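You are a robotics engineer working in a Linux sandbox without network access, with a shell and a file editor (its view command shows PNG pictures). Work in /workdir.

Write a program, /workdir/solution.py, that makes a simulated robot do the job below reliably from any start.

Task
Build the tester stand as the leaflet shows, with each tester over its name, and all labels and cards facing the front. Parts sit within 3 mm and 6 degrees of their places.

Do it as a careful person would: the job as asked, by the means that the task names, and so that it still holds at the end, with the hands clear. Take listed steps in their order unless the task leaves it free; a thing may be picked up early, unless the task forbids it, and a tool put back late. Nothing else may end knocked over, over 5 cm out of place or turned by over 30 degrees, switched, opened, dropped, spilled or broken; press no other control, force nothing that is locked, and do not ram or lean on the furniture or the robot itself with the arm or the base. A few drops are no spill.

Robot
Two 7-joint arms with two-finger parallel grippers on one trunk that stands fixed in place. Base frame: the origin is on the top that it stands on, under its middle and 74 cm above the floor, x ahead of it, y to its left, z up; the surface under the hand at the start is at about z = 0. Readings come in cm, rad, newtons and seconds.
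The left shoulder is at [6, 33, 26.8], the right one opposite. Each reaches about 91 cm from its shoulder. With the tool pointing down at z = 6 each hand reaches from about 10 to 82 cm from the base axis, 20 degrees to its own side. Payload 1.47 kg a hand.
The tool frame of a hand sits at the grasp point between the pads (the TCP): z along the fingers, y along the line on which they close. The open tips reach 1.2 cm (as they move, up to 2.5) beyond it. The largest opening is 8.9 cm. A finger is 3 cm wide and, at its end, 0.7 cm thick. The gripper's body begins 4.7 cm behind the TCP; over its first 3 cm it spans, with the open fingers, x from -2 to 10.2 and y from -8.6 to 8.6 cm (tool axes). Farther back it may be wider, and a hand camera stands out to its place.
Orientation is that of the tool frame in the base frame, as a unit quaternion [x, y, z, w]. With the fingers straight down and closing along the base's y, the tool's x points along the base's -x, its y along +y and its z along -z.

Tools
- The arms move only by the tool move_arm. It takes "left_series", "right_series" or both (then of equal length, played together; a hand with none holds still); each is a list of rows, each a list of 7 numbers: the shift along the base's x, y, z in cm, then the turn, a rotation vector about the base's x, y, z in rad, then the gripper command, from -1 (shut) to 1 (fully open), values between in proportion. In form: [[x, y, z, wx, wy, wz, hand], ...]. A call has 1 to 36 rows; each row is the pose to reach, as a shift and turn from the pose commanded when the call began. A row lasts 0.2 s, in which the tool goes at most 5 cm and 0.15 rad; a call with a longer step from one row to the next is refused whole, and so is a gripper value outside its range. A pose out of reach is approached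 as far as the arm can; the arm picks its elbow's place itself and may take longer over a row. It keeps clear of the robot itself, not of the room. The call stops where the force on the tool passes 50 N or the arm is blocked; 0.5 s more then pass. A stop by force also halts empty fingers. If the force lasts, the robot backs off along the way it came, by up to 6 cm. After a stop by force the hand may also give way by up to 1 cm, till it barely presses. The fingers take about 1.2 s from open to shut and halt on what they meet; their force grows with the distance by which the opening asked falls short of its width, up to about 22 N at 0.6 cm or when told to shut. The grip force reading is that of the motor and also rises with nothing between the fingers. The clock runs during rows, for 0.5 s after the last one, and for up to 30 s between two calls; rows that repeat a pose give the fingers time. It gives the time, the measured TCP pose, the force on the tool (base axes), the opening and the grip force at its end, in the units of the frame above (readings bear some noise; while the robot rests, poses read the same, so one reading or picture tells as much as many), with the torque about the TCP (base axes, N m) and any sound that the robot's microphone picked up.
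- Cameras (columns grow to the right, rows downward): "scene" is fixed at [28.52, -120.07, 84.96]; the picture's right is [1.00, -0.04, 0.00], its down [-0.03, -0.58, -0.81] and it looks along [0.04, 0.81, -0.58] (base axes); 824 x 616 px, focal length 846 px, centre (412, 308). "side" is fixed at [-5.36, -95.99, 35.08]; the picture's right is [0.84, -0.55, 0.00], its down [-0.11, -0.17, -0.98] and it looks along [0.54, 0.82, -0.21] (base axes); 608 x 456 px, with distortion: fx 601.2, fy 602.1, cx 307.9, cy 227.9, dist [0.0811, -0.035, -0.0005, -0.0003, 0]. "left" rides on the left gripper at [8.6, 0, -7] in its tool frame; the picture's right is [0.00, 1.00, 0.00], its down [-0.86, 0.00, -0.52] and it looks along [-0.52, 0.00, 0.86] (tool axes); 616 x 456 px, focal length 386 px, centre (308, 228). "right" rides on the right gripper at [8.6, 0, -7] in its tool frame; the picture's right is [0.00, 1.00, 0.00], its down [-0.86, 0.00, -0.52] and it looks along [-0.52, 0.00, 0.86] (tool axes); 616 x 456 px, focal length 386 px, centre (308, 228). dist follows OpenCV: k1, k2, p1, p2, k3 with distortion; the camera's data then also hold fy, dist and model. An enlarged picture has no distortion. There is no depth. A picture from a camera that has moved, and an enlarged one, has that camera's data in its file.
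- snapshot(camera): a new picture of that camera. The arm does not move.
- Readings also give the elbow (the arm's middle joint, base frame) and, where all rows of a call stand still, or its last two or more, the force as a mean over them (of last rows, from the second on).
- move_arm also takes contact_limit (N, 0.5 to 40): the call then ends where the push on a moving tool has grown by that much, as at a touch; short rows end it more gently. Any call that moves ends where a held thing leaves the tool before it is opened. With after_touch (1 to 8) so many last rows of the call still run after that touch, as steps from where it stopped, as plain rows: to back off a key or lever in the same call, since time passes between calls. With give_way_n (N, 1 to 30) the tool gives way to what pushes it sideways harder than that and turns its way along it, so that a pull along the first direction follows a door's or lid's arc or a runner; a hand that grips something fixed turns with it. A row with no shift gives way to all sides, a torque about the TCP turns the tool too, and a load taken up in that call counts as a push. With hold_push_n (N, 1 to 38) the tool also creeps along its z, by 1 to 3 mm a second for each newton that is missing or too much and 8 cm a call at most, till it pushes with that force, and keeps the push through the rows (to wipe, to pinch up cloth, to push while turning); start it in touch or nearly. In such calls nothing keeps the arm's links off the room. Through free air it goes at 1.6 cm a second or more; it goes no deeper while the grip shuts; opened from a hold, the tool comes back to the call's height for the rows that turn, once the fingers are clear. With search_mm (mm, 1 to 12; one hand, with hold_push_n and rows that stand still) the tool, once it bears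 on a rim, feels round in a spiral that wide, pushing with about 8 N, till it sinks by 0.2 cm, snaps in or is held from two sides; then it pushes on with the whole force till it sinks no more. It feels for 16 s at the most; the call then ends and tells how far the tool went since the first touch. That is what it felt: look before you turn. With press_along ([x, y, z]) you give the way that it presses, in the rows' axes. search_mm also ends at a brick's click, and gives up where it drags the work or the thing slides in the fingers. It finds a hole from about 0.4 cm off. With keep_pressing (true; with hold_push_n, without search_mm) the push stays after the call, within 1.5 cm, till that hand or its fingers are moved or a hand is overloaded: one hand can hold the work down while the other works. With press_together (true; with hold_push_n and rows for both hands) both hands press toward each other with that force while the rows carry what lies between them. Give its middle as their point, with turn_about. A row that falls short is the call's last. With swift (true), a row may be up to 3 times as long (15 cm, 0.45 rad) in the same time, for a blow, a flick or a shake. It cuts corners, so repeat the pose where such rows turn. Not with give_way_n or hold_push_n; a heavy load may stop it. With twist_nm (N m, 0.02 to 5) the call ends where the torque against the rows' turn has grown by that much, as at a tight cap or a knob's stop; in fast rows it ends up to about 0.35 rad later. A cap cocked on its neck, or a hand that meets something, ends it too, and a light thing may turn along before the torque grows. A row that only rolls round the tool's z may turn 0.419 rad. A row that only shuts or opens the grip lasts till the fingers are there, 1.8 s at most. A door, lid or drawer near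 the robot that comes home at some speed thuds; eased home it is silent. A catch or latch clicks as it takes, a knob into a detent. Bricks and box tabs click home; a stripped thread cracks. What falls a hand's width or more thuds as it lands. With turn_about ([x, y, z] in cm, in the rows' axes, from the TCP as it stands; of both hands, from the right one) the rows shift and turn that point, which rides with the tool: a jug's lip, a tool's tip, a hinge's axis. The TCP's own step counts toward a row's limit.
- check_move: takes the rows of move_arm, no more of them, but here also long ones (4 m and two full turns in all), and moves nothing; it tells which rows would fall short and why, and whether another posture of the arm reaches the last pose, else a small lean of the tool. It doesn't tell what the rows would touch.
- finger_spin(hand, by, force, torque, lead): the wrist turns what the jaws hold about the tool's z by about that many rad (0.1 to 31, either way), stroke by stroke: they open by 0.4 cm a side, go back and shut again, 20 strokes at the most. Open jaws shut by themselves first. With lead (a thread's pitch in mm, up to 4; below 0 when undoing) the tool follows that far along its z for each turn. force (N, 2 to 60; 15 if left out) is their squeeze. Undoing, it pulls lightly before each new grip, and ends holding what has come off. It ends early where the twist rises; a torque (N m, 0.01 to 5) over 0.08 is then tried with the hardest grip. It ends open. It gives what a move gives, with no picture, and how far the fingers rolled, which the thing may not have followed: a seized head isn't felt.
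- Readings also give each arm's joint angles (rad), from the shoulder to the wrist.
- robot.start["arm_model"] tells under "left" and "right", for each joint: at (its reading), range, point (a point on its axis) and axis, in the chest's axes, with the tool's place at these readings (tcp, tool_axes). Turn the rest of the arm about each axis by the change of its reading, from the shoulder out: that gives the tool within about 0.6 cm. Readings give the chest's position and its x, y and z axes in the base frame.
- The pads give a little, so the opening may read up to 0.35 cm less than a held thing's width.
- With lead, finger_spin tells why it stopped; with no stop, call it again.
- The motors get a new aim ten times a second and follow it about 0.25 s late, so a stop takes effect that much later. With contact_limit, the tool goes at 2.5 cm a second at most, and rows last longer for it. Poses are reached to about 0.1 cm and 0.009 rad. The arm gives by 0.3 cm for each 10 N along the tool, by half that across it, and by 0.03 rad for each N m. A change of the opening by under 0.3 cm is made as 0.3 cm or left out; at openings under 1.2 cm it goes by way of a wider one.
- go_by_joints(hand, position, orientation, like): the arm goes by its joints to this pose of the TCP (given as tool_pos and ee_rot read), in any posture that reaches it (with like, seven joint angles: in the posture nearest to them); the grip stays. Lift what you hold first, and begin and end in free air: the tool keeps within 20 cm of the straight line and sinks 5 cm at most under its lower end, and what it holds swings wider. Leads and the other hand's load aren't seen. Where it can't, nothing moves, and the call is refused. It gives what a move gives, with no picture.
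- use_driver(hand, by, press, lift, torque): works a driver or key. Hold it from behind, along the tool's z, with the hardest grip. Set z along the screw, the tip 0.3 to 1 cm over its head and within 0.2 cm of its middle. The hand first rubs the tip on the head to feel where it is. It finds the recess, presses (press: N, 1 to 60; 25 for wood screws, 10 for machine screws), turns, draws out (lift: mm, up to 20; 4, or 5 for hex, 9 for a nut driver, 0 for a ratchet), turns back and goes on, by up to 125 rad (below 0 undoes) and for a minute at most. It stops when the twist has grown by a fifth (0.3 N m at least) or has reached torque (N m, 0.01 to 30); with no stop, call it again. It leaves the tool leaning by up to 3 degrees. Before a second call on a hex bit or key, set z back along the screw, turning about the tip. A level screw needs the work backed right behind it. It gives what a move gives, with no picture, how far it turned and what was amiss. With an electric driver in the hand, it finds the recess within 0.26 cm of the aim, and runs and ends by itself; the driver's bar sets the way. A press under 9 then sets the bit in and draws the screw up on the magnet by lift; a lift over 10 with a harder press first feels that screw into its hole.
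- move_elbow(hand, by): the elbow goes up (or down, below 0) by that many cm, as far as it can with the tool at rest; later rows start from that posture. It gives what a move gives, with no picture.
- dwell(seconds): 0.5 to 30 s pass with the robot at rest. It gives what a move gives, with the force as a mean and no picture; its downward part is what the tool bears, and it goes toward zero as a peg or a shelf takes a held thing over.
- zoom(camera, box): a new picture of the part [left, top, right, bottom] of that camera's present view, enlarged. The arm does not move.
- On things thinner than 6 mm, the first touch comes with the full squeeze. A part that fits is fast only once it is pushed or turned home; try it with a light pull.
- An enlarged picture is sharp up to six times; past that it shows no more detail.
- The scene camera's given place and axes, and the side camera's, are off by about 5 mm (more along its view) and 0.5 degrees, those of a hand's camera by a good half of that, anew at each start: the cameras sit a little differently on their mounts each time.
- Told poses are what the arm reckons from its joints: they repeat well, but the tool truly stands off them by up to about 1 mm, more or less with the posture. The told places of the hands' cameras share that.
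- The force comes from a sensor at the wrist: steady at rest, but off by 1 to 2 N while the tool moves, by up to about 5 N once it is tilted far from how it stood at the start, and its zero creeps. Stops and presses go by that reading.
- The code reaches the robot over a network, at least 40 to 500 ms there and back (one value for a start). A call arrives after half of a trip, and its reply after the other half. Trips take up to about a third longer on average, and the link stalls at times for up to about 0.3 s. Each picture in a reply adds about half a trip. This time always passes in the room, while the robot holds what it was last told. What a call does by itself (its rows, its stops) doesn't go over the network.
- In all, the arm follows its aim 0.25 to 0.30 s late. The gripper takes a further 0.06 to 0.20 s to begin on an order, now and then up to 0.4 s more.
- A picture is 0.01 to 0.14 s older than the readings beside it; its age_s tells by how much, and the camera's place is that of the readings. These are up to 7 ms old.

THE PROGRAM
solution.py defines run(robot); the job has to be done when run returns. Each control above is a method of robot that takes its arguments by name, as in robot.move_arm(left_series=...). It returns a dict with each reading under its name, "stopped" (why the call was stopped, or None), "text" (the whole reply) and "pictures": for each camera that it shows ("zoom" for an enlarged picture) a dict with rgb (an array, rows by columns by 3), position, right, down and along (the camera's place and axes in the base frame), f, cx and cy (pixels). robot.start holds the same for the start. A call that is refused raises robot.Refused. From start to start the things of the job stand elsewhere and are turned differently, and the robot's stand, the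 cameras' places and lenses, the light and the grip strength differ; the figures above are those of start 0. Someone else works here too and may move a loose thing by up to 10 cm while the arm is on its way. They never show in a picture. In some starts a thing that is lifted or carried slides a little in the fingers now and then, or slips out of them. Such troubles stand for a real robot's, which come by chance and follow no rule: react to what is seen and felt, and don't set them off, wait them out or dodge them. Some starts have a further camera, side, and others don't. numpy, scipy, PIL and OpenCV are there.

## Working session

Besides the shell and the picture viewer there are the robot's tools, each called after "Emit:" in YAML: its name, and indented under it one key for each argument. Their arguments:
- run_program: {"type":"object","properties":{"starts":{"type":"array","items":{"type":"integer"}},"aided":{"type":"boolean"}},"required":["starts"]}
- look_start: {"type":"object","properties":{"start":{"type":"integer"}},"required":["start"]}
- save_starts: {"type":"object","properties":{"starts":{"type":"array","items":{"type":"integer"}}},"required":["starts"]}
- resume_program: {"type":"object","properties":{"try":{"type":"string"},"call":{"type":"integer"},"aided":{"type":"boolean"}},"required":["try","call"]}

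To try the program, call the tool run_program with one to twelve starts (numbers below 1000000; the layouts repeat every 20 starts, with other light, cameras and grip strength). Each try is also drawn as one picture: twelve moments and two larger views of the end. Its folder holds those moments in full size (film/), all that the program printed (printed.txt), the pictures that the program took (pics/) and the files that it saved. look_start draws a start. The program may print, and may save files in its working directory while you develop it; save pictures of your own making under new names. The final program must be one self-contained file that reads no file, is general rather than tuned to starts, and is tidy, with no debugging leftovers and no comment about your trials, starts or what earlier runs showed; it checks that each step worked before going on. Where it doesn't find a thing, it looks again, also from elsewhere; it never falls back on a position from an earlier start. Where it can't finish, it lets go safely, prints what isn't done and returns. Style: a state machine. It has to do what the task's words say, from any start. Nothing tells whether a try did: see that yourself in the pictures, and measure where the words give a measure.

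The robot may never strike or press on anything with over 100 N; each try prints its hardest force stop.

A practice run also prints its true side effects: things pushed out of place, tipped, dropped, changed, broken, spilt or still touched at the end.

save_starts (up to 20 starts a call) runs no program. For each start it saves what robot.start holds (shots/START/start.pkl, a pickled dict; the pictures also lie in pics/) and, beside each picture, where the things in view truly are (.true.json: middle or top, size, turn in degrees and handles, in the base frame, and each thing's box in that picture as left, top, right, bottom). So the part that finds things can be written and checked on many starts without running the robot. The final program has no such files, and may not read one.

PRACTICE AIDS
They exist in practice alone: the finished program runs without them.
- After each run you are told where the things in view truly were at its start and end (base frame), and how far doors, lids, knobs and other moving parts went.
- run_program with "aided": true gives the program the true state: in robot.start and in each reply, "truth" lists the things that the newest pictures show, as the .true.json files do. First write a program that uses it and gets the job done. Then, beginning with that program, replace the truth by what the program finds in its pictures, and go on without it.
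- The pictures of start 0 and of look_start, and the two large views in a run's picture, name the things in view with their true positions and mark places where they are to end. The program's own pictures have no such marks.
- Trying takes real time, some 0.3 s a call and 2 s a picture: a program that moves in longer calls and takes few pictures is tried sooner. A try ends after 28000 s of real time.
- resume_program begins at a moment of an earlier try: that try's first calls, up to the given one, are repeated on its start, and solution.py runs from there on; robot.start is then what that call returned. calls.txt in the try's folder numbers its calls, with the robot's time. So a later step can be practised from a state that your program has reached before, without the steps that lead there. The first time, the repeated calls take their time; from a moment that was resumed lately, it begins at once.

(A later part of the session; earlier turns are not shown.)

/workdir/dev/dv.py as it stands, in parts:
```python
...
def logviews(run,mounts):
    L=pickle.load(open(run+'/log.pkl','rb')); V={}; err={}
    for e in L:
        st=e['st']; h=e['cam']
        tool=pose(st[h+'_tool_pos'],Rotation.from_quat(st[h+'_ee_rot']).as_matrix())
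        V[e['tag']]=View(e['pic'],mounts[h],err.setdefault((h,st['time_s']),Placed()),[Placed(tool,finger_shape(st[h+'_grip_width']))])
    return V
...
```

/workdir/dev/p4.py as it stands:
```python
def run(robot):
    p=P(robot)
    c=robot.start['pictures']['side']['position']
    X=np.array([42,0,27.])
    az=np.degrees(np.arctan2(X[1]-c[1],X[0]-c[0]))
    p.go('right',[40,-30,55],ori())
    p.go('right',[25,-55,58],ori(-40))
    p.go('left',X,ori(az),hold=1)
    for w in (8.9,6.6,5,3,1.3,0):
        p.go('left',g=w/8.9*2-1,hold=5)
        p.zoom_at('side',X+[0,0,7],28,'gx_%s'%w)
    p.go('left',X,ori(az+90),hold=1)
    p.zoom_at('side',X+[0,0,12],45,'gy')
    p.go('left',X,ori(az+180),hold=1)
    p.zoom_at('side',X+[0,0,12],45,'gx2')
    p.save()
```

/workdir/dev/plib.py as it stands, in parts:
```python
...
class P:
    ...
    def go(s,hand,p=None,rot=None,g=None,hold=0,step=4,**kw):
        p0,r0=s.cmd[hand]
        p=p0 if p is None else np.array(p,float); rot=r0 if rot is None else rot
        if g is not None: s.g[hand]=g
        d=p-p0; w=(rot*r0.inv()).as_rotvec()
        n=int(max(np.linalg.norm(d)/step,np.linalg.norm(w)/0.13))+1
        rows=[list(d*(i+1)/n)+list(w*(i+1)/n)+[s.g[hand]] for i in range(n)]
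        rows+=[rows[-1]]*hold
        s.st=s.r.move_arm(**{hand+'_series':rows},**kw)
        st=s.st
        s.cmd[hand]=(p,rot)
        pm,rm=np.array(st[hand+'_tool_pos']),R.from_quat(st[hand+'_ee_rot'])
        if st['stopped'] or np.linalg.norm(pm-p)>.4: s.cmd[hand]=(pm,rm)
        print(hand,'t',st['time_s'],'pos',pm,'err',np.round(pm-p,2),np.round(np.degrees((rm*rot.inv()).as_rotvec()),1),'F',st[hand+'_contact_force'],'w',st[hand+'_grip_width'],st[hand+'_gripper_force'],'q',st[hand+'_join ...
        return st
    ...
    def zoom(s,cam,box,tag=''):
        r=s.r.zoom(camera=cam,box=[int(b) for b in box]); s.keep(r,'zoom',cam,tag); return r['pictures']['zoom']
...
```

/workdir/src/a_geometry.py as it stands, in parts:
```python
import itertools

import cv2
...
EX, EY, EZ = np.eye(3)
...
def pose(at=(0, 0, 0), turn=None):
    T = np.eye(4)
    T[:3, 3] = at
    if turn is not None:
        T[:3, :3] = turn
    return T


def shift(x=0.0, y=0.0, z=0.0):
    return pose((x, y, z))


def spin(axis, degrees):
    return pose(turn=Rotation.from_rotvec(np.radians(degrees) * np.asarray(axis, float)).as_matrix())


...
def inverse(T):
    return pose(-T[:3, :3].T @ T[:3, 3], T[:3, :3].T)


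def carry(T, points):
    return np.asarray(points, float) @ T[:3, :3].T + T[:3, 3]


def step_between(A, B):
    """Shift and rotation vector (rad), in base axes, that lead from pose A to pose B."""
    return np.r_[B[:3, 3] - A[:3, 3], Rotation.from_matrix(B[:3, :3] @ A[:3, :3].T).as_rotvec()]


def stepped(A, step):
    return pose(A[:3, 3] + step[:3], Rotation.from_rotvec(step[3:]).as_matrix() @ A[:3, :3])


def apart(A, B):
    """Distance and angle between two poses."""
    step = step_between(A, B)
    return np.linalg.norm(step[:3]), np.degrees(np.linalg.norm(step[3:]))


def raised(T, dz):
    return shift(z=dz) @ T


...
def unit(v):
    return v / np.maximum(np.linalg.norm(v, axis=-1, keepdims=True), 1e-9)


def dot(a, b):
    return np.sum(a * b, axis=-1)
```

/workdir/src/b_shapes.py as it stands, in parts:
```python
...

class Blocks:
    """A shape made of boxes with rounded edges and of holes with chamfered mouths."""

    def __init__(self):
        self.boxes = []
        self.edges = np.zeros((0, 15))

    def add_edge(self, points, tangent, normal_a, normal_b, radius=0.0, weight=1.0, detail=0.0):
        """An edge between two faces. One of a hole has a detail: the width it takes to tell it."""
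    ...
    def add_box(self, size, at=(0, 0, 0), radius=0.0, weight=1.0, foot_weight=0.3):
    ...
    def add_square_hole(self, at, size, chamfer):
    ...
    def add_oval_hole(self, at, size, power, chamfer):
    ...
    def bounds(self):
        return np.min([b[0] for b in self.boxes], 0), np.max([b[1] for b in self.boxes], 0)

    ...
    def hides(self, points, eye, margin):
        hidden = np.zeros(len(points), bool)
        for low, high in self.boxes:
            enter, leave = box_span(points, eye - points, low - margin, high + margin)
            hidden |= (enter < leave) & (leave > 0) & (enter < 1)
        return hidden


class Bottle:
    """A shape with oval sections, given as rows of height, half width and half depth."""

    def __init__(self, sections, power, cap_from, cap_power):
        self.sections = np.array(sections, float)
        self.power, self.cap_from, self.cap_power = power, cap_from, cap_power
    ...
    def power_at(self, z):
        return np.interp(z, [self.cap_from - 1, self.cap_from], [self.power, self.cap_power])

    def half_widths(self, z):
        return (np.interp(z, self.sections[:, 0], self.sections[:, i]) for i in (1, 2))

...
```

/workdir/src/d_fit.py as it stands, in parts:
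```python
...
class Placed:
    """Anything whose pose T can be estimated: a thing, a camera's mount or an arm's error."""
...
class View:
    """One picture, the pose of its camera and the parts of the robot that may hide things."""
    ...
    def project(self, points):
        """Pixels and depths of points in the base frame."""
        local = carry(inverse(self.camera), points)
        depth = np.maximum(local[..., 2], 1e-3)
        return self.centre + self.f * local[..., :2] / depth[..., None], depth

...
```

View /workdir/v/a.png

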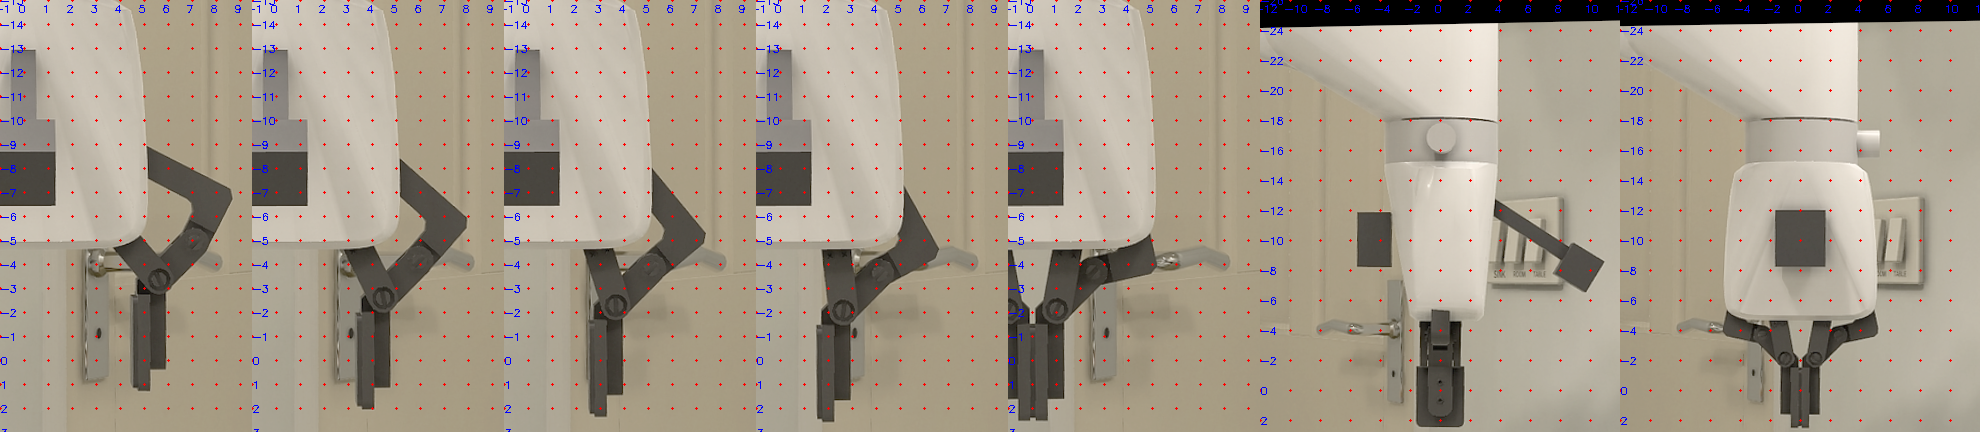

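```bash
cd /workdir
python3 - <<'EOF'
s=open('src/b_shapes.py').read()
s=s.replace('''            hidden |= (enter < leave) & (leave > 0) & (enter < 1)
        return hidden
''','''            hidden |= (enter < leave) & (leave > 0) & (enter < 1)
        return hidden

    def distance(self, points):
        return np.min([box_distance(points, low, high) for low, high in self.boxes], axis=0)

    def hull(self):
        return np.vstack([box_skin(low, high, 1.0) for low, high in self.boxes])
''')
s=s.replace('''class Blocks:''','''def box_distance(points, low, high):
    beyond = np.maximum(low - points, points - high)
    return np.linalg.norm(np.maximum(beyond, 0), axis=-1) + np.minimum(beyond.max(axis=-1), 0)


def box_skin(low, high, pitch):
    """Points on the faces of a box."""
    lines = [np.linspace(a, b, int(np.ceil(abs(b - a) / pitch)) + 1) for a, b in zip(low, high)]
    grid = np.stack(np.meshgrid(*lines, indexing="ij"), axis=-1)
    outer = np.ones(grid.shape[:3], bool)
    outer[1:-1, 1:-1, 1:-1] = False
    return grid[outer]


class Blocks:''')
s+='''
    def distance(self, points):
        x, y, z = np.moveaxis(points, -1, 0)
        a, b = self.half_widths(np.clip(z, 0.3, self.bounds[1][2] - 0.3))
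        power = self.power_at(z)
        level = np.maximum((np.abs(x / a) ** power + np.abs(y / b) ** power) ** (1 / power), 1e-6)
        beyond = np.stack([0.9 * np.hypot(x, y) * (1 - 1 / level), np.maximum(-z, z - self.bounds[1][2])])
        return np.linalg.norm(np.maximum(beyond, 0), axis=0) + np.minimum(beyond.max(axis=0), 0)

    def hull(self):
        return np.vstack([self.skin[:-1:8, ::4].reshape(-1, 3), self.skin[-1, ::4]])


OPEN = 8.9


def finger_tip(width):
    """How far the finger tips reach beyond the TCP at an opening."""
    return np.sqrt(5.5 ** 2 - (width / 2 - 0.82) ** 2) - 3.0


@functools.lru_cache(maxsize=None)
def gripper_boxes(width):
    """The gripper as boxes in its tool frame, the two fingers first."""
    tip, half = finger_tip(width), width / 2
    boxes = [((-1.5, half, tip - 4.1), (1.5, half + 0.65, tip)),
             ((-0.8, half, tip - 4.1), (0.8, half + 1.3, tip - 0.8)),
             ((-1.4, half, -4.8), (1.4, half + 1.6, tip - 4.1))]
    joint, elbow = np.array([0, half + 1.2, tip - 4.6]), np.array([0, 4.55 + 0.42 * width, tip - 6.7 - 0.17 * width])
    for a, b in ((joint, elbow), (elbow, np.array([0, 4.0, -8.5]))):
        boxes += [(middle - (0.75, 0.55, 0.55), middle + (0.75, 0.55, 0.55)) for middle in np.linspace(a, b, 6)]
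    boxes = [box for low, high in boxes
             for box in ((low, high), ((low[0], -high[1], low[2]), (high[0], -low[1], high[2])))]
    boxes += [((-2.0, -5.1, -8.2), (3.0, 5.1, -4.7)), ((-2.6, -3.5, -8.2), (3.3, 3.5, -6.5)),
              ((-2.8, -5.1, -15.0), (3.2, 5.1, -8.2)), ((-3.7, -3.7, -26.0), (3.7, 3.7, -8.2)),
              ((-5.5, -1.7, -11.9), (-3.2, 1.7, -8.2)), ((3.5, -0.6, -12.8), (8.2, 0.6, -9.0)),
              ((8.2, -1.3, -10.0), (10.9, 1.3, -6.5))]
    return [(np.array(low), np.array(high)) for low, high in boxes]


@functools.lru_cache(maxsize=None)
def gripper_skin(width, pitch=0.7):
    return np.vstack([box_skin(low, high, pitch) for low, high in gripper_boxes(width)])


def gripper_shape(width, with_camera):
    shape = Blocks()
    shape.boxes = gripper_boxes(round(width, 1))[:None if with_camera else -2]
    return shape
'''
open('src/b_shapes.py','w').write(s)
s=open('src/a_geometry.py').read()
s=s.replace("import itertools\n","import functools\nimport itertools\nfrom dataclasses import dataclass\n")
open('src/a_geometry.py','w').write(s)
EOF
cat > src/e_parts.py <<'EOF'


# ---------------------------------------------------------------- the kit

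STAND_TOP = 2.4
BACK_ROW, MIDDLE_ROW, FRONT_ROW = 4.23, -0.19, -4.4
SOCKET_X, POCKET_X = 9.18, 7.22
CHAMFER = 0.125
FINGERS_DOWN = pose(turn=[[0, -1, 0], [-1, 0, 0], [0, 0, -1]])


@dataclass
class Grasp:
    """The tool's pose in a part's frame, the width between the pads and how much it is disliked."""
    tool: np.ndarray
    width: float
    cost: float

    @property
    def approach_opening(self):
        return round(min(self.width + 1.8, OPEN), 1)

    @property
    def release_opening(self):
        return round(self.width + 1.0, 1)


def grasps(widths, points, bite, leans):
    """Pinches at the given points, bite cm up the pads, leaning about the line on which they close.

    widths maps the hand's turn (0: its camera in front) to the part's width there and a cost.
    """
    found = []
    for (turn, (width, cost)), (point, extra), lean in itertools.product(widths.items(), points, leans):
        tool = pose(point) @ spin(EZ, turn) @ spin(EX, lean) @ FINGERS_DOWN @ shift(z=bite - finger_tip(width))
        found.append(Grasp(tool, width, cost + extra + abs(lean) / 40))
    return found


def both_ways(width, depth, depth_cost):
    return {0: (width, 0), 180: (width, 0), 90: (depth, depth_cost), 270: (depth, depth_cost)}


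class Thing(Placed):
    def __init__(self, name, shape):
        super().__init__(shape=shape)
        self.name, self.known = name, False
        self.skin = shape.hull()
        self.corners = np.array(list(itertools.product(*zip(*shape.bounds))))
        self.height = shape.bounds[1][2]

    def middle(self):
        return carry(self.T, EZ * self.height / 2)


class Part(Thing):
    """A thing with a seat in the stand's frame, which it enters at the height of the mouth."""

    def __init__(self, name, shape, seat, mouth, holds, faced, slack=0.05):
        super().__init__(name, shape)
        self.seat, self.depth, self.grasps = pose(seat), mouth - seat[2], holds
        self.faced, self.slack, self.seated = faced, slack, False


def make_stand():
    shape = Blocks().add_box((22.4, 11.2, STAND_TOP), radius=0.13, foot_weight=0.1)
    for side in (-1, 1):
        shape.add_square_hole((side * SOCKET_X, BACK_ROW, STAND_TOP), (1.66, 1.46), CHAMFER)
    shape.add_square_hole((0, MIDDLE_ROW, STAND_TOP), (5.92, 4.52), CHAMFER)
    shape.add_square_hole((0, FRONT_ROW, STAND_TOP), (7.19, 0.29), CHAMFER)
    shape.add_oval_hole((-POCKET_X, MIDDLE_ROW, STAND_TOP), (4.08, 2.35), 2.68, CHAMFER)
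    shape.add_oval_hole((POCKET_X, MIDDLE_ROW, STAND_TOP), (4.43, 2.67), 3.18, CHAMFER)
    return Thing("stand", shape)


def make_card_board():
    shape = Blocks().add_box((20, 17, 0.8), radius=0.15, foot_weight=0.1)
    for size, at in (((18.9, 1.76, 3.0), (0, 6.22)), ((8.2, 1.8, 1.3), (0, -5.8)),
                     ((2.8, 2.6, 2.1), (-6.5, -0.5)), ((2.8, 2.6, 2.1), (6.5, -0.5))):
        shape.add_box(size, (*at, 0.8), 0.12, weight=0.5, foot_weight=0.1)
    return Thing("card board", shape)


def make_tester_board():
    return Thing("tester board", Blocks().add_box((18, 17, 0.6), radius=0.15, foot_weight=0.1))


def make_post(name, side):
    shape = Blocks().add_box((0.56, 0.42, 10), weight=0.5, foot_weight=1)
    for flange in (-1, 1):
        shape.add_box((1.6, 0.49, 10), (0, flange * 0.455, 0), 0.08, foot_weight=1)
    holds = grasps(both_ways(1.6, 1.4, 0.3), [((0, 0, 8.2), 0)], 1.7, (0, 15, -15, 30, -30, 45, -45))
    return Part(name, shape, (side * SOCKET_X, BACK_ROW, 0.6), STAND_TOP, holds, False)


def make_header():
    shape = Blocks().add_box((17.6, 0.3, 17.0), foot_weight=1)
    holds = grasps({90: (0.3, 0), 270: (0.3, 0)}, [((0, 0, 15.0), 0)], 2.0, (0, -12, 12, -24))
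    return Part("header card", shape, (0, BACK_ROW, STAND_TOP), 10.6, holds, True, slack=0.035)


def make_ticket():
    shape = Blocks().add_box((7.0, 0.2, 3.8), foot_weight=1)
    points = [((x, 0, 3.1), abs(x) / 4) for x in (0, 2.2, -2.2, 2.8, -2.8, 3.3, -3.3)]
    holds = grasps({90: (0.2, 0), 270: (0.2, 0)}, points, 0.9, (0, 8, -8, 16, -16, 24, -24))
    return Part("price ticket", shape, (0, FRONT_ROW, 1.4), STAND_TOP, holds, True)


def make_plinth():
    shape = Blocks().add_box((5.8, 4.4, 3.2), radius=0.16, foot_weight=0.7)
    shape.add_oval_hole((0, 0, 3.2), (4.13, 2.645), 2.7, CHAMFER)
    points = [((0, 0, 2.3), 0), ((0, 0, 2.7), 0.3)]
    holds = grasps(both_ways(5.8, 4.4, 0), points, 0.9, (0, 15, -15, 22, 30, -30, 45, -45))
    return Part("plinth", shape, (0, MIDDLE_ROW, 1.8), STAND_TOP, holds, False)


def make_tester(name, shape, seat, mouth, hold_height):
    near = np.abs(shape.sections[:, 0] - hold_height) < 1.5
    width, depth = np.round(2 * shape.sections[near, 1:].max(axis=0), 1)
    holds = grasps(both_ways(width, depth, 0), [((0, 0, hold_height), 0)], 1.7,
                   (0, 15, -15, 20, 25, 30, -30, 35, 45, -45, 60, -60))
    return Part(name, shape, seat, mouth, holds, True)


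NIGHT_LOTION = Bottle([(0, 1.77, 1.06), (0.12, 1.86, 1.14), (0.4, 1.93, 1.21), (1.5, 1.99, 1.24), (5.0, 2.02, 1.25),
                       (6.6, 2.0, 1.25), (7.4, 1.96, 1.23), (7.9, 1.87, 1.2), (8.25, 1.68, 1.19), (8.55, 1.33, 1.12),
                       (8.75, 1.07, 1.07), (10.45, 1.02, 1.02), (10.55, 1.0, 1.0), (10.6, 0.88, 0.88)], 2.62, 8.72, 2.0)
HAND_LOTION = Bottle([(0, 1.78, 0.91), (0.12, 1.88, 1.0), (0.4, 1.94, 1.07), (1.5, 1.96, 1.11), (3.0, 1.94, 1.09),
                      (4.2, 1.85, 1.08), (5.4, 1.83, 1.06), (6.6, 1.85, 1.02), (7.4, 1.9, 1.0), (8.0, 1.94, 1.02),
                      (8.6, 1.79, 1.0), (9.2, 1.57, 0.97), (9.53, 1.35, 0.96), (9.65, 1.11, 0.8), (9.72, 0.44, 0.28)],
                     2.62, 7.88, 2.3)
FOOT_TALC = Bottle([(0, 1.88, 0.99), (0.12, 2.07, 1.18), (0.4, 2.16, 1.28), (1.3, 2.12, 1.28), (2.5, 2.06, 1.27),
                    (3.3, 1.93, 1.19), (4.1, 1.8, 1.14), (4.8, 1.71, 1.11), (5.4, 1.72, 1.1), (6.0, 1.93, 1.19),
                    (6.6, 2.05, 1.29), (8.27, 2.03, 1.29), (8.4, 1.95, 1.21), (8.47, 0.58, 0.43)], 2.84, 6.56, 2.23)


class Kit:
    """The things of the job; parts lists them in the order of the leaflet's steps."""

    def __init__(self):
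        self.stand, self.card_board, self.tester_board = make_stand(), make_card_board(), make_tester_board()
        self.posts = [make_post("right post", 1), make_post("left post", -1)]
        self.header, self.plinth, self.ticket = make_header(), make_plinth(), make_ticket()
        self.testers = [
            make_tester("night lotion", NIGHT_LOTION, (0, MIDDLE_ROW, 3.7), 5.0, 6.3),
            make_tester("foot talc", FOOT_TALC, (POCKET_X, MIDDLE_ROW, 1.1), STAND_TOP, 7.3),
            make_tester("hand lotion", HAND_LOTION, (-POCKET_X, MIDDLE_ROW, 1.1), STAND_TOP, 7.6)]
        self.parts = [*self.posts, self.header, self.plinth, *self.testers, self.ticket]
        self.holders = {self.posts[0]: shift(6.5, -0.5, 0.8), self.posts[1]: shift(-6.5, -0.5, 0.8),
                        self.header: shift(0, 6.22, 0.8), self.ticket: shift(0, -5.8, 0.8)}

    def things(self, *but):
        return [thing for thing in (self.stand, self.card_board, self.tester_board, *self.parts)
                if thing.known and thing not in but]
EOF
cat > src/f_robot.py <<'EOF'


# ---------------------------------------------------------------- the robot

SIDES = ("left", "right")
ROWS_PER_CALL = 36
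WRIST = 24.7


class Trouble(Exception):
    """A step did not work as meant."""


def other(side):
    return SIDES[1 - SIDES.index(side)]


def wrapped(degrees):
    return (degrees + 180) % 360 - 180


def hand_yaw(tool):
    """The hand's turn about the vertical; 0 with its camera toward the robot."""
    return np.degrees(np.arctan2(-tool[0, 1], tool[1, 1]))


def hand_pose(at, yaw=0.0, lean=0.0):
    return pose(at) @ spin(EZ, yaw - 90) @ spin(EX, lean) @ FINGERS_DOWN


@dataclass
class Leg:
    """A straight move of the tool, during which it turns about the vertical by the given angle."""
    start: np.ndarray
    end: np.ndarray
    turn: float = 0.0

    def poses(self, shares):
        rest = step_between(self.start, pose(self.end[:3, 3], (spin(EZ, -self.turn) @ self.end)[:3, :3]))
        poses = [stepped(self.start, share * rest) for share in shares]
        for share, T in zip(shares, poses):
            T[:3, :3] = spin(EZ, share * self.turn)[:3, :3] @ T[:3, :3]
        return poses

    def count(self, cm, degrees):
        rest = apart(self.start, spin(EZ, -self.turn) @ self.end)[1]
        return int(max(apart(self.start, self.end)[0] / cm, (abs(self.turn) + rest) / degrees)) + 1

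    def even(self, cm, degrees):
        count = self.count(cm, degrees)
        return self.poses(np.arange(1, count + 1) / count)

    def eased(self, cm, degrees):
        count = self.count(cm, degrees)
        pace = np.minimum(1, (1 + np.minimum(np.arange(count + 2), np.arange(count + 2)[::-1])) / 3)
        return self.poses(np.cumsum(pace) / pace.sum()) + [self.end]


class Rig:
    """The two arms and their cameras."""

    def __init__(self, robot):
        self.robot, self.reply = robot, robot.start
        self.opening = {side: OPEN for side in SIDES}
        self.mount = {side: Placed() for side in SIDES}
        self.lens, self.on_tool, self.shoulder, self.roll_sign = {}, {}, {}, {}
        for side in SIDES:
            self.lens[side] = View(robot.start["pictures"][side])
            self.on_tool[side] = inverse(self.tool(side)) @ self.lens[side].told
            model = robot.start["arm_model"][side]
            self.shoulder[side] = np.add(robot.start["chest position"], model["point"][0])
            self.roll_sign[side] = -np.sign(np.dot(model["axis"][6], self.tool(side)[:3, 2]))

    def tool(self, side):
        return pose(self.reply[side + "_tool_pos"], Rotation.from_quat(self.reply[side + "_ee_rot"]).as_matrix())

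    def width(self, side):
        return float(np.clip(self.reply[side + "_grip_width"], 0, OPEN))

    def roll(self, side):
        return np.degrees(self.reply[side + "_joint angles"][6])

    def rows(self, side, start, poses):
        rows, last = [], np.zeros(3)
        for T in poses:
            step = step_between(start, T)
            options = step[3:] + 2 * np.pi * np.outer((0, -1, 1), unit(step[3:]))
            last = options[np.argmin(np.linalg.norm(options - last, axis=1))]
            rows.append([*map(float, step[:3]), *map(float, last), 2 * self.opening[side] / OPEN - 1])
        return rows

    def reaches(self, side, legs):
        poses = [T for leg in legs for T in leg.even(25, 50)]
        try:
            reply = self.robot.check_move(**{side + "_series": self.rows(side, self.tool(side), poses)})
        except self.robot.Refused:
            return False
        return "fall short" not in reply["text"]

    def play(self, side, poses, **options):
        """Moves through the poses, one a row. Returns why the arm stopped early, or None."""
        start = self.tool(side)
        while poses:
            count = sum(1 for _ in itertools.takewhile(lambda T: apart(start, T)[1] < 165, poses[:ROWS_PER_CALL]))
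            rows = self.rows(side, start, poses[:count])
            self.reply = self.robot.move_arm(**{side + "_series": rows}, **options)
            start, poses = poses[count - 1], poses[count:]
            if self.reply["stopped"]:
                return self.reply["stopped"]
            distance, angle = apart(start, self.tool(side))
            if distance > 0.8 or angle > 3:
                return "fell short"
        return None

    def follow(self, side, legs, pace=4.0):
        return self.play(side, [T for leg in legs for T in leg.eased(pace, 7.5)])

    def feel(self, side, target, pace, force):
        """Goes straight to the target, pace cm a row, but no further than a touch."""
        return self.play(side, Leg(self.tool(side), target).even(pace, 3), contact_limit=force)

    def grip(self, side, opening):
        self.opening[side] = opening
        self.play(side, [self.tool(side)])

    def viewpoint(self, side, target, distance, yaw, lean, off_axis=0.0):
        """The tool pose at which the camera has the target that far away, off_axis degrees from its middle."""
        turn = hand_pose((0, 0, 0), yaw, lean)
        seen = carry(self.on_tool[side] @ spin(EX, off_axis), EZ * distance)
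        return pose(target - carry(turn, seen)) @ turn

    def view(self, side, picture, error):
        hands = [Placed(self.tool(s), gripper_shape(self.width(s), s != side)) for s in SIDES]
        return View(picture, self.mount[side], error, hands)

    def snapshot(self, side, error=None):
        return self.view(side, self.robot.snapshot(camera=side)["pictures"][side], error)

    def close_up(self, side, points, margin=1.0, error=None):
        """An enlarged picture of what surrounds the points."""
        lens = self.lens[side]
        lens.told, lens.mount = self.tool(side) @ self.on_tool[side], self.mount[side]
        pixels, depth = lens.project(np.atleast_2d(points))
        pad = margin * lens.f / np.median(depth)
        low, high = np.clip([pixels.min(axis=0) - pad, pixels.max(axis=0) + pad], 0, lens.size)
        size = lens.size * np.clip(np.max((high - low) / lens.size), 1 / 6, 1)
        if size[0] > 0.9 * lens.size[0]:
            return self.snapshot(side, error)
        corner = np.clip((low + high - size) / 2, 0, lens.size - size)
        reply = self.robot.zoom(camera=side, box=[int(v) for v in (*corner, *(corner + size))])
        return self.view(side, reply["pictures"]["zoom"], error)
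EOF
cat > src/h_plan.py <<'EOF'


# ---------------------------------------------------------------- planning

TIGHT, ROOMY = 0.3, 1.5
HOVER_GAP = 0.5
CARRY_GAP = 2.5


def clearance(points, things, enough=3.0):
    """The least distance from the points to the table and the things, up to enough."""
    least = min(enough, points[:, 2].min())
    low, high = points.min(axis=0) - enough, points.max(axis=0) + enough
    for thing in things:
        corners = carry(thing.T, thing.corners)
        if np.all(corners.max(axis=0) > low) and np.all(corners.min(axis=0) < high):
            local = carry(inverse(thing.T), points)
            local = local[box_distance(local, *thing.shape.bounds) < least]
            if len(local):
                least = min(least, thing.shape.distance(local).min())
    return least


def approach_clearance(tool, opening, things):
    """How near the gripper comes to anything as it goes straight down to the tool pose."""
    points = carry(tool, gripper_skin(opening))
    points = points[points[:, 2] < 23]
    least = clearance(points, things)
    for lift in (1.5, 3, 5, 7.5, 10, 13):
        if least > 0:
            least = min(least, clearance(points + EZ * lift, things))
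    return least


@dataclass
class Load:
    """A part in a hand, and its pose in the tool frame."""
    part: Part
    grasp: Grasp
    held: np.ndarray


@dataclass
class Plan:
    """Which hand takes a part, how, and where it sets it down: on its seat or, to grip it anew, aside."""
    side: str
    grasp: Grasp
    goal: np.ndarray
    final: bool
    cost: float


class Planner:
    def __init__(self, rig, kit):
        self.rig, self.kit = rig, kit

    def stretch_cost(self, side, tool):
        """Grows where the arm is too folded or too stretched for a pose."""
        wrist = carry(tool, -EZ * WRIST)
        distance = np.linalg.norm(wrist - self.rig.shoulder[side])
        column = np.linalg.norm(carry(tool, gripper_skin(3.0, 3.0))[:, :2] - self.rig.shoulder[side][:2], axis=1)
        if not 19 < distance < 71 or column.min() < 5.5:
            return np.inf
        return max(0, 28 - distance) / 5 + max(0, distance - 62) / 5 + max(0, 9 - column.min()) / 3

    def turns(self, side, start, end, roll):
        """The ways to turn from start to end, each with the wrist's roll after it, the likeliest first."""
        bearing = [np.degrees(np.arctan2(*(T[:2, 3] - self.rig.shoulder[side][:2])[::-1])) for T in (start, end)]
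        nearest = wrapped(hand_yaw(end) - hand_yaw(start))
        options = [(turn, roll + self.rig.roll_sign[side] * (turn - 0.6 * wrapped(bearing[1] - bearing[0])))
                   for turn in (nearest, nearest - 360, nearest + 360)]
        return sorted((option for option in options if abs(option[1]) < 235),
                      key=lambda option: abs(option[0]) + 20 * max(0, abs(option[1]) - 175))

    def route(self, start, end, turn, opening, load=None):
        """Up, across and down again, as low as leaves room for the hand and its load."""
        points = gripper_skin(round(opening, 1), 1.5)
        things = self.kit.things(load and load.part)
        if load:
            points = np.vstack([points, carry(load.held, load.part.skin)])
        room = min(ROOMY, *(clearance(carry(T, points), things) - 0.05 for T in (start, end)))
        across = [Leg(start, end, turn)]
        for level in np.arange(max(start[2, 3], end[2, 3]), 55, 2.0):
            if all(clearance(carry(T, points), things) >= room for T in across[0].even(1.5, 7)):
                break
            across = [Leg(raised(start, level - start[2, 3]), raised(end, level - end[2, 3]), turn)]
            room = ROOMY
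        legs = [Leg(start, across[0].start), *across, Leg(across[0].end, end)]
        return [leg for leg in legs if leg is across[0] or apart(leg.start, leg.end)[0] > 0.05]

    def routes(self, side, end, load=None):
        start = self.rig.tool(side)
        for turn, _ in self.turns(side, start, end, self.rig.roll(side)):
            yield self.route(start, end, turn, self.rig.width(side), load)

    def lift_height(self, part, T):
        """How far a part has to rise from a pose to be clear of a holder, socket or pocket there."""
        skin = carry(T, part.skin)
        for lift in np.arange(CARRY_GAP, 14, 0.5):
            if clearance(skin + EZ * lift, self.kit.things(part)) > ROOMY:
                return lift
        return CARRY_GAP + part.depth

    def hover(self, part, grasp):
        """The pose above a grasp from which the fingers are clear of the part."""
        tool = part.T @ grasp.tool
        tips = carry(tool, gripper_skin(grasp.approach_opening, 1.5))[:, 2].min()
        return raised(tool, carry(part.T, part.corners)[:, 2].max() + 3.0 - tips)

    def grasp_cost(self, side, part, T, grasp, opening):
        tool = T @ grasp.tool
        if tool[2, 2] > -0.45 or abs(tool[2, 1]) > 0.3:
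            return np.inf
        cost = self.stretch_cost(side, tool)
        if cost < np.inf:
            room = approach_clearance(tool, opening, self.kit.things(part))
            cost += 2.5 * max(0, 1.0 - room) if room > TIGHT else np.inf
        return cost

    def seats(self, part):
        seat = self.kit.stand.T @ part.seat
        return [seat] if part.faced else [seat, seat @ spin(EZ, 180)]

    def direct_plans(self, side, part, T):
        plans = []
        for grasp in part.grasps:
            take = self.grasp_cost(side, part, T, grasp, grasp.approach_opening)
            if take < np.inf:
                for seat in self.seats(part):
                    put = self.grasp_cost(side, part, seat, grasp, grasp.release_opening)
                    facing = 0.5 * max(0, (seat @ grasp.tool)[0, 0] + 0.5)
                    plans.append(Plan(side, grasp, seat, True, grasp.cost + take + put + facing))
        return sorted((plan for plan in plans if plan.cost < np.inf), key=lambda plan: plan.cost)

    def free_spots(self, part):
        """Level places, on the tester board or the table, with room around them."""
        kit, spots = self.kit, []
        places = [kit.stand.T @ shift(x, y) for x in (-6, 0, 6) for y in (-10.5, 10.0)]
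        if kit.tester_board.known:
            places += [kit.tester_board.T @ shift(x, y, 0.6) for x in (-5, 0, 5) for y in (-4.5, 0, 4.5)]
        for place in places:
            room = clearance(place[None, :3, 3] + EZ * 9 * np.arange(1, 2)[:, None], [], 9)
            above = place[:3, 3] + EZ * np.array([[1.0], [3.0]])
            room = min(thing.shape.distance(carry(inverse(thing.T), above)).min()
                       for thing in kit.things(part, kit.tester_board))
            if room > 4.4 and place[0, 3] > 17:
                spots.append((room, place[:3, 3]))
        return [at for _, at in sorted(spots, key=lambda spot: -spot[0])]

    def relay_plans(self, side, part):
        """Plans that stand a part somewhere from where a hand can take it to its seat."""
        takes = [(grasp.cost + self.grasp_cost(side, part, part.T, grasp, grasp.approach_opening), grasp)
                 for grasp in part.grasps]
        takes = sorted((take for take in takes if take[0] < np.inf), key=lambda take: take[0])[:10]
        onward = [(hand, grasp, grasp.cost + min(self.grasp_cost(hand, part, seat, grasp, grasp.release_opening)
                                                 for seat in self.seats(part)))
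                  for hand in SIDES for grasp in part.grasps]
        onward = sorted((entry for entry in onward if entry[2] < np.inf), key=lambda entry: entry[2])[:6]
        plans = []
        for at, turn in itertools.product(self.free_spots(part)[:8] if takes else [], (0, -45, 45, -90, 90)):
            goal = pose(at) @ spin(EZ, turn - 90)
            after = min((cost + self.grasp_cost(hand, part, goal, grasp, grasp.approach_opening)
                         for hand, grasp, cost in onward), default=np.inf)
            if after < np.inf:
                plans += [Plan(side, grasp, goal, False, cost + 2 * after + abs(turn) / 180
                               + self.grasp_cost(side, part, goal, grasp, grasp.release_opening))
                          for cost, grasp in takes]
        return sorted((plan for plan in plans if plan.cost < np.inf), key=lambda plan: plan.cost)

    def workable(self, part, plan):
        """Whether the arm, from where it is, can go through the whole plan."""
        side, grasp = plan.side, plan.grasp
        here, hover, take = self.rig.tool(side), self.hover(part, grasp), part.T @ grasp.tool
        lifted = raised(take, self.lift_height(part, part.T))
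        put = plan.goal @ grasp.tool
        above = raised(put, CARRY_GAP + plan.final * part.depth)
        load = Load(part, grasp, inverse(grasp.tool))
        for turn, roll in self.turns(side, here, hover, self.rig.roll(side)):
            legs = self.route(here, hover, turn, grasp.approach_opening) + [Leg(hover, take), Leg(take, lifted)]
            for onward, _ in self.turns(side, lifted, above, roll):
                if self.rig.reaches(side, legs + self.route(lifted, above, onward, grasp.width, load) + [Leg(above, put)]):
                    return True
        return False
EOF
sed -i '/room = clearance(place\[None/d' src/h_plan.py
```

```text
(no output)
```

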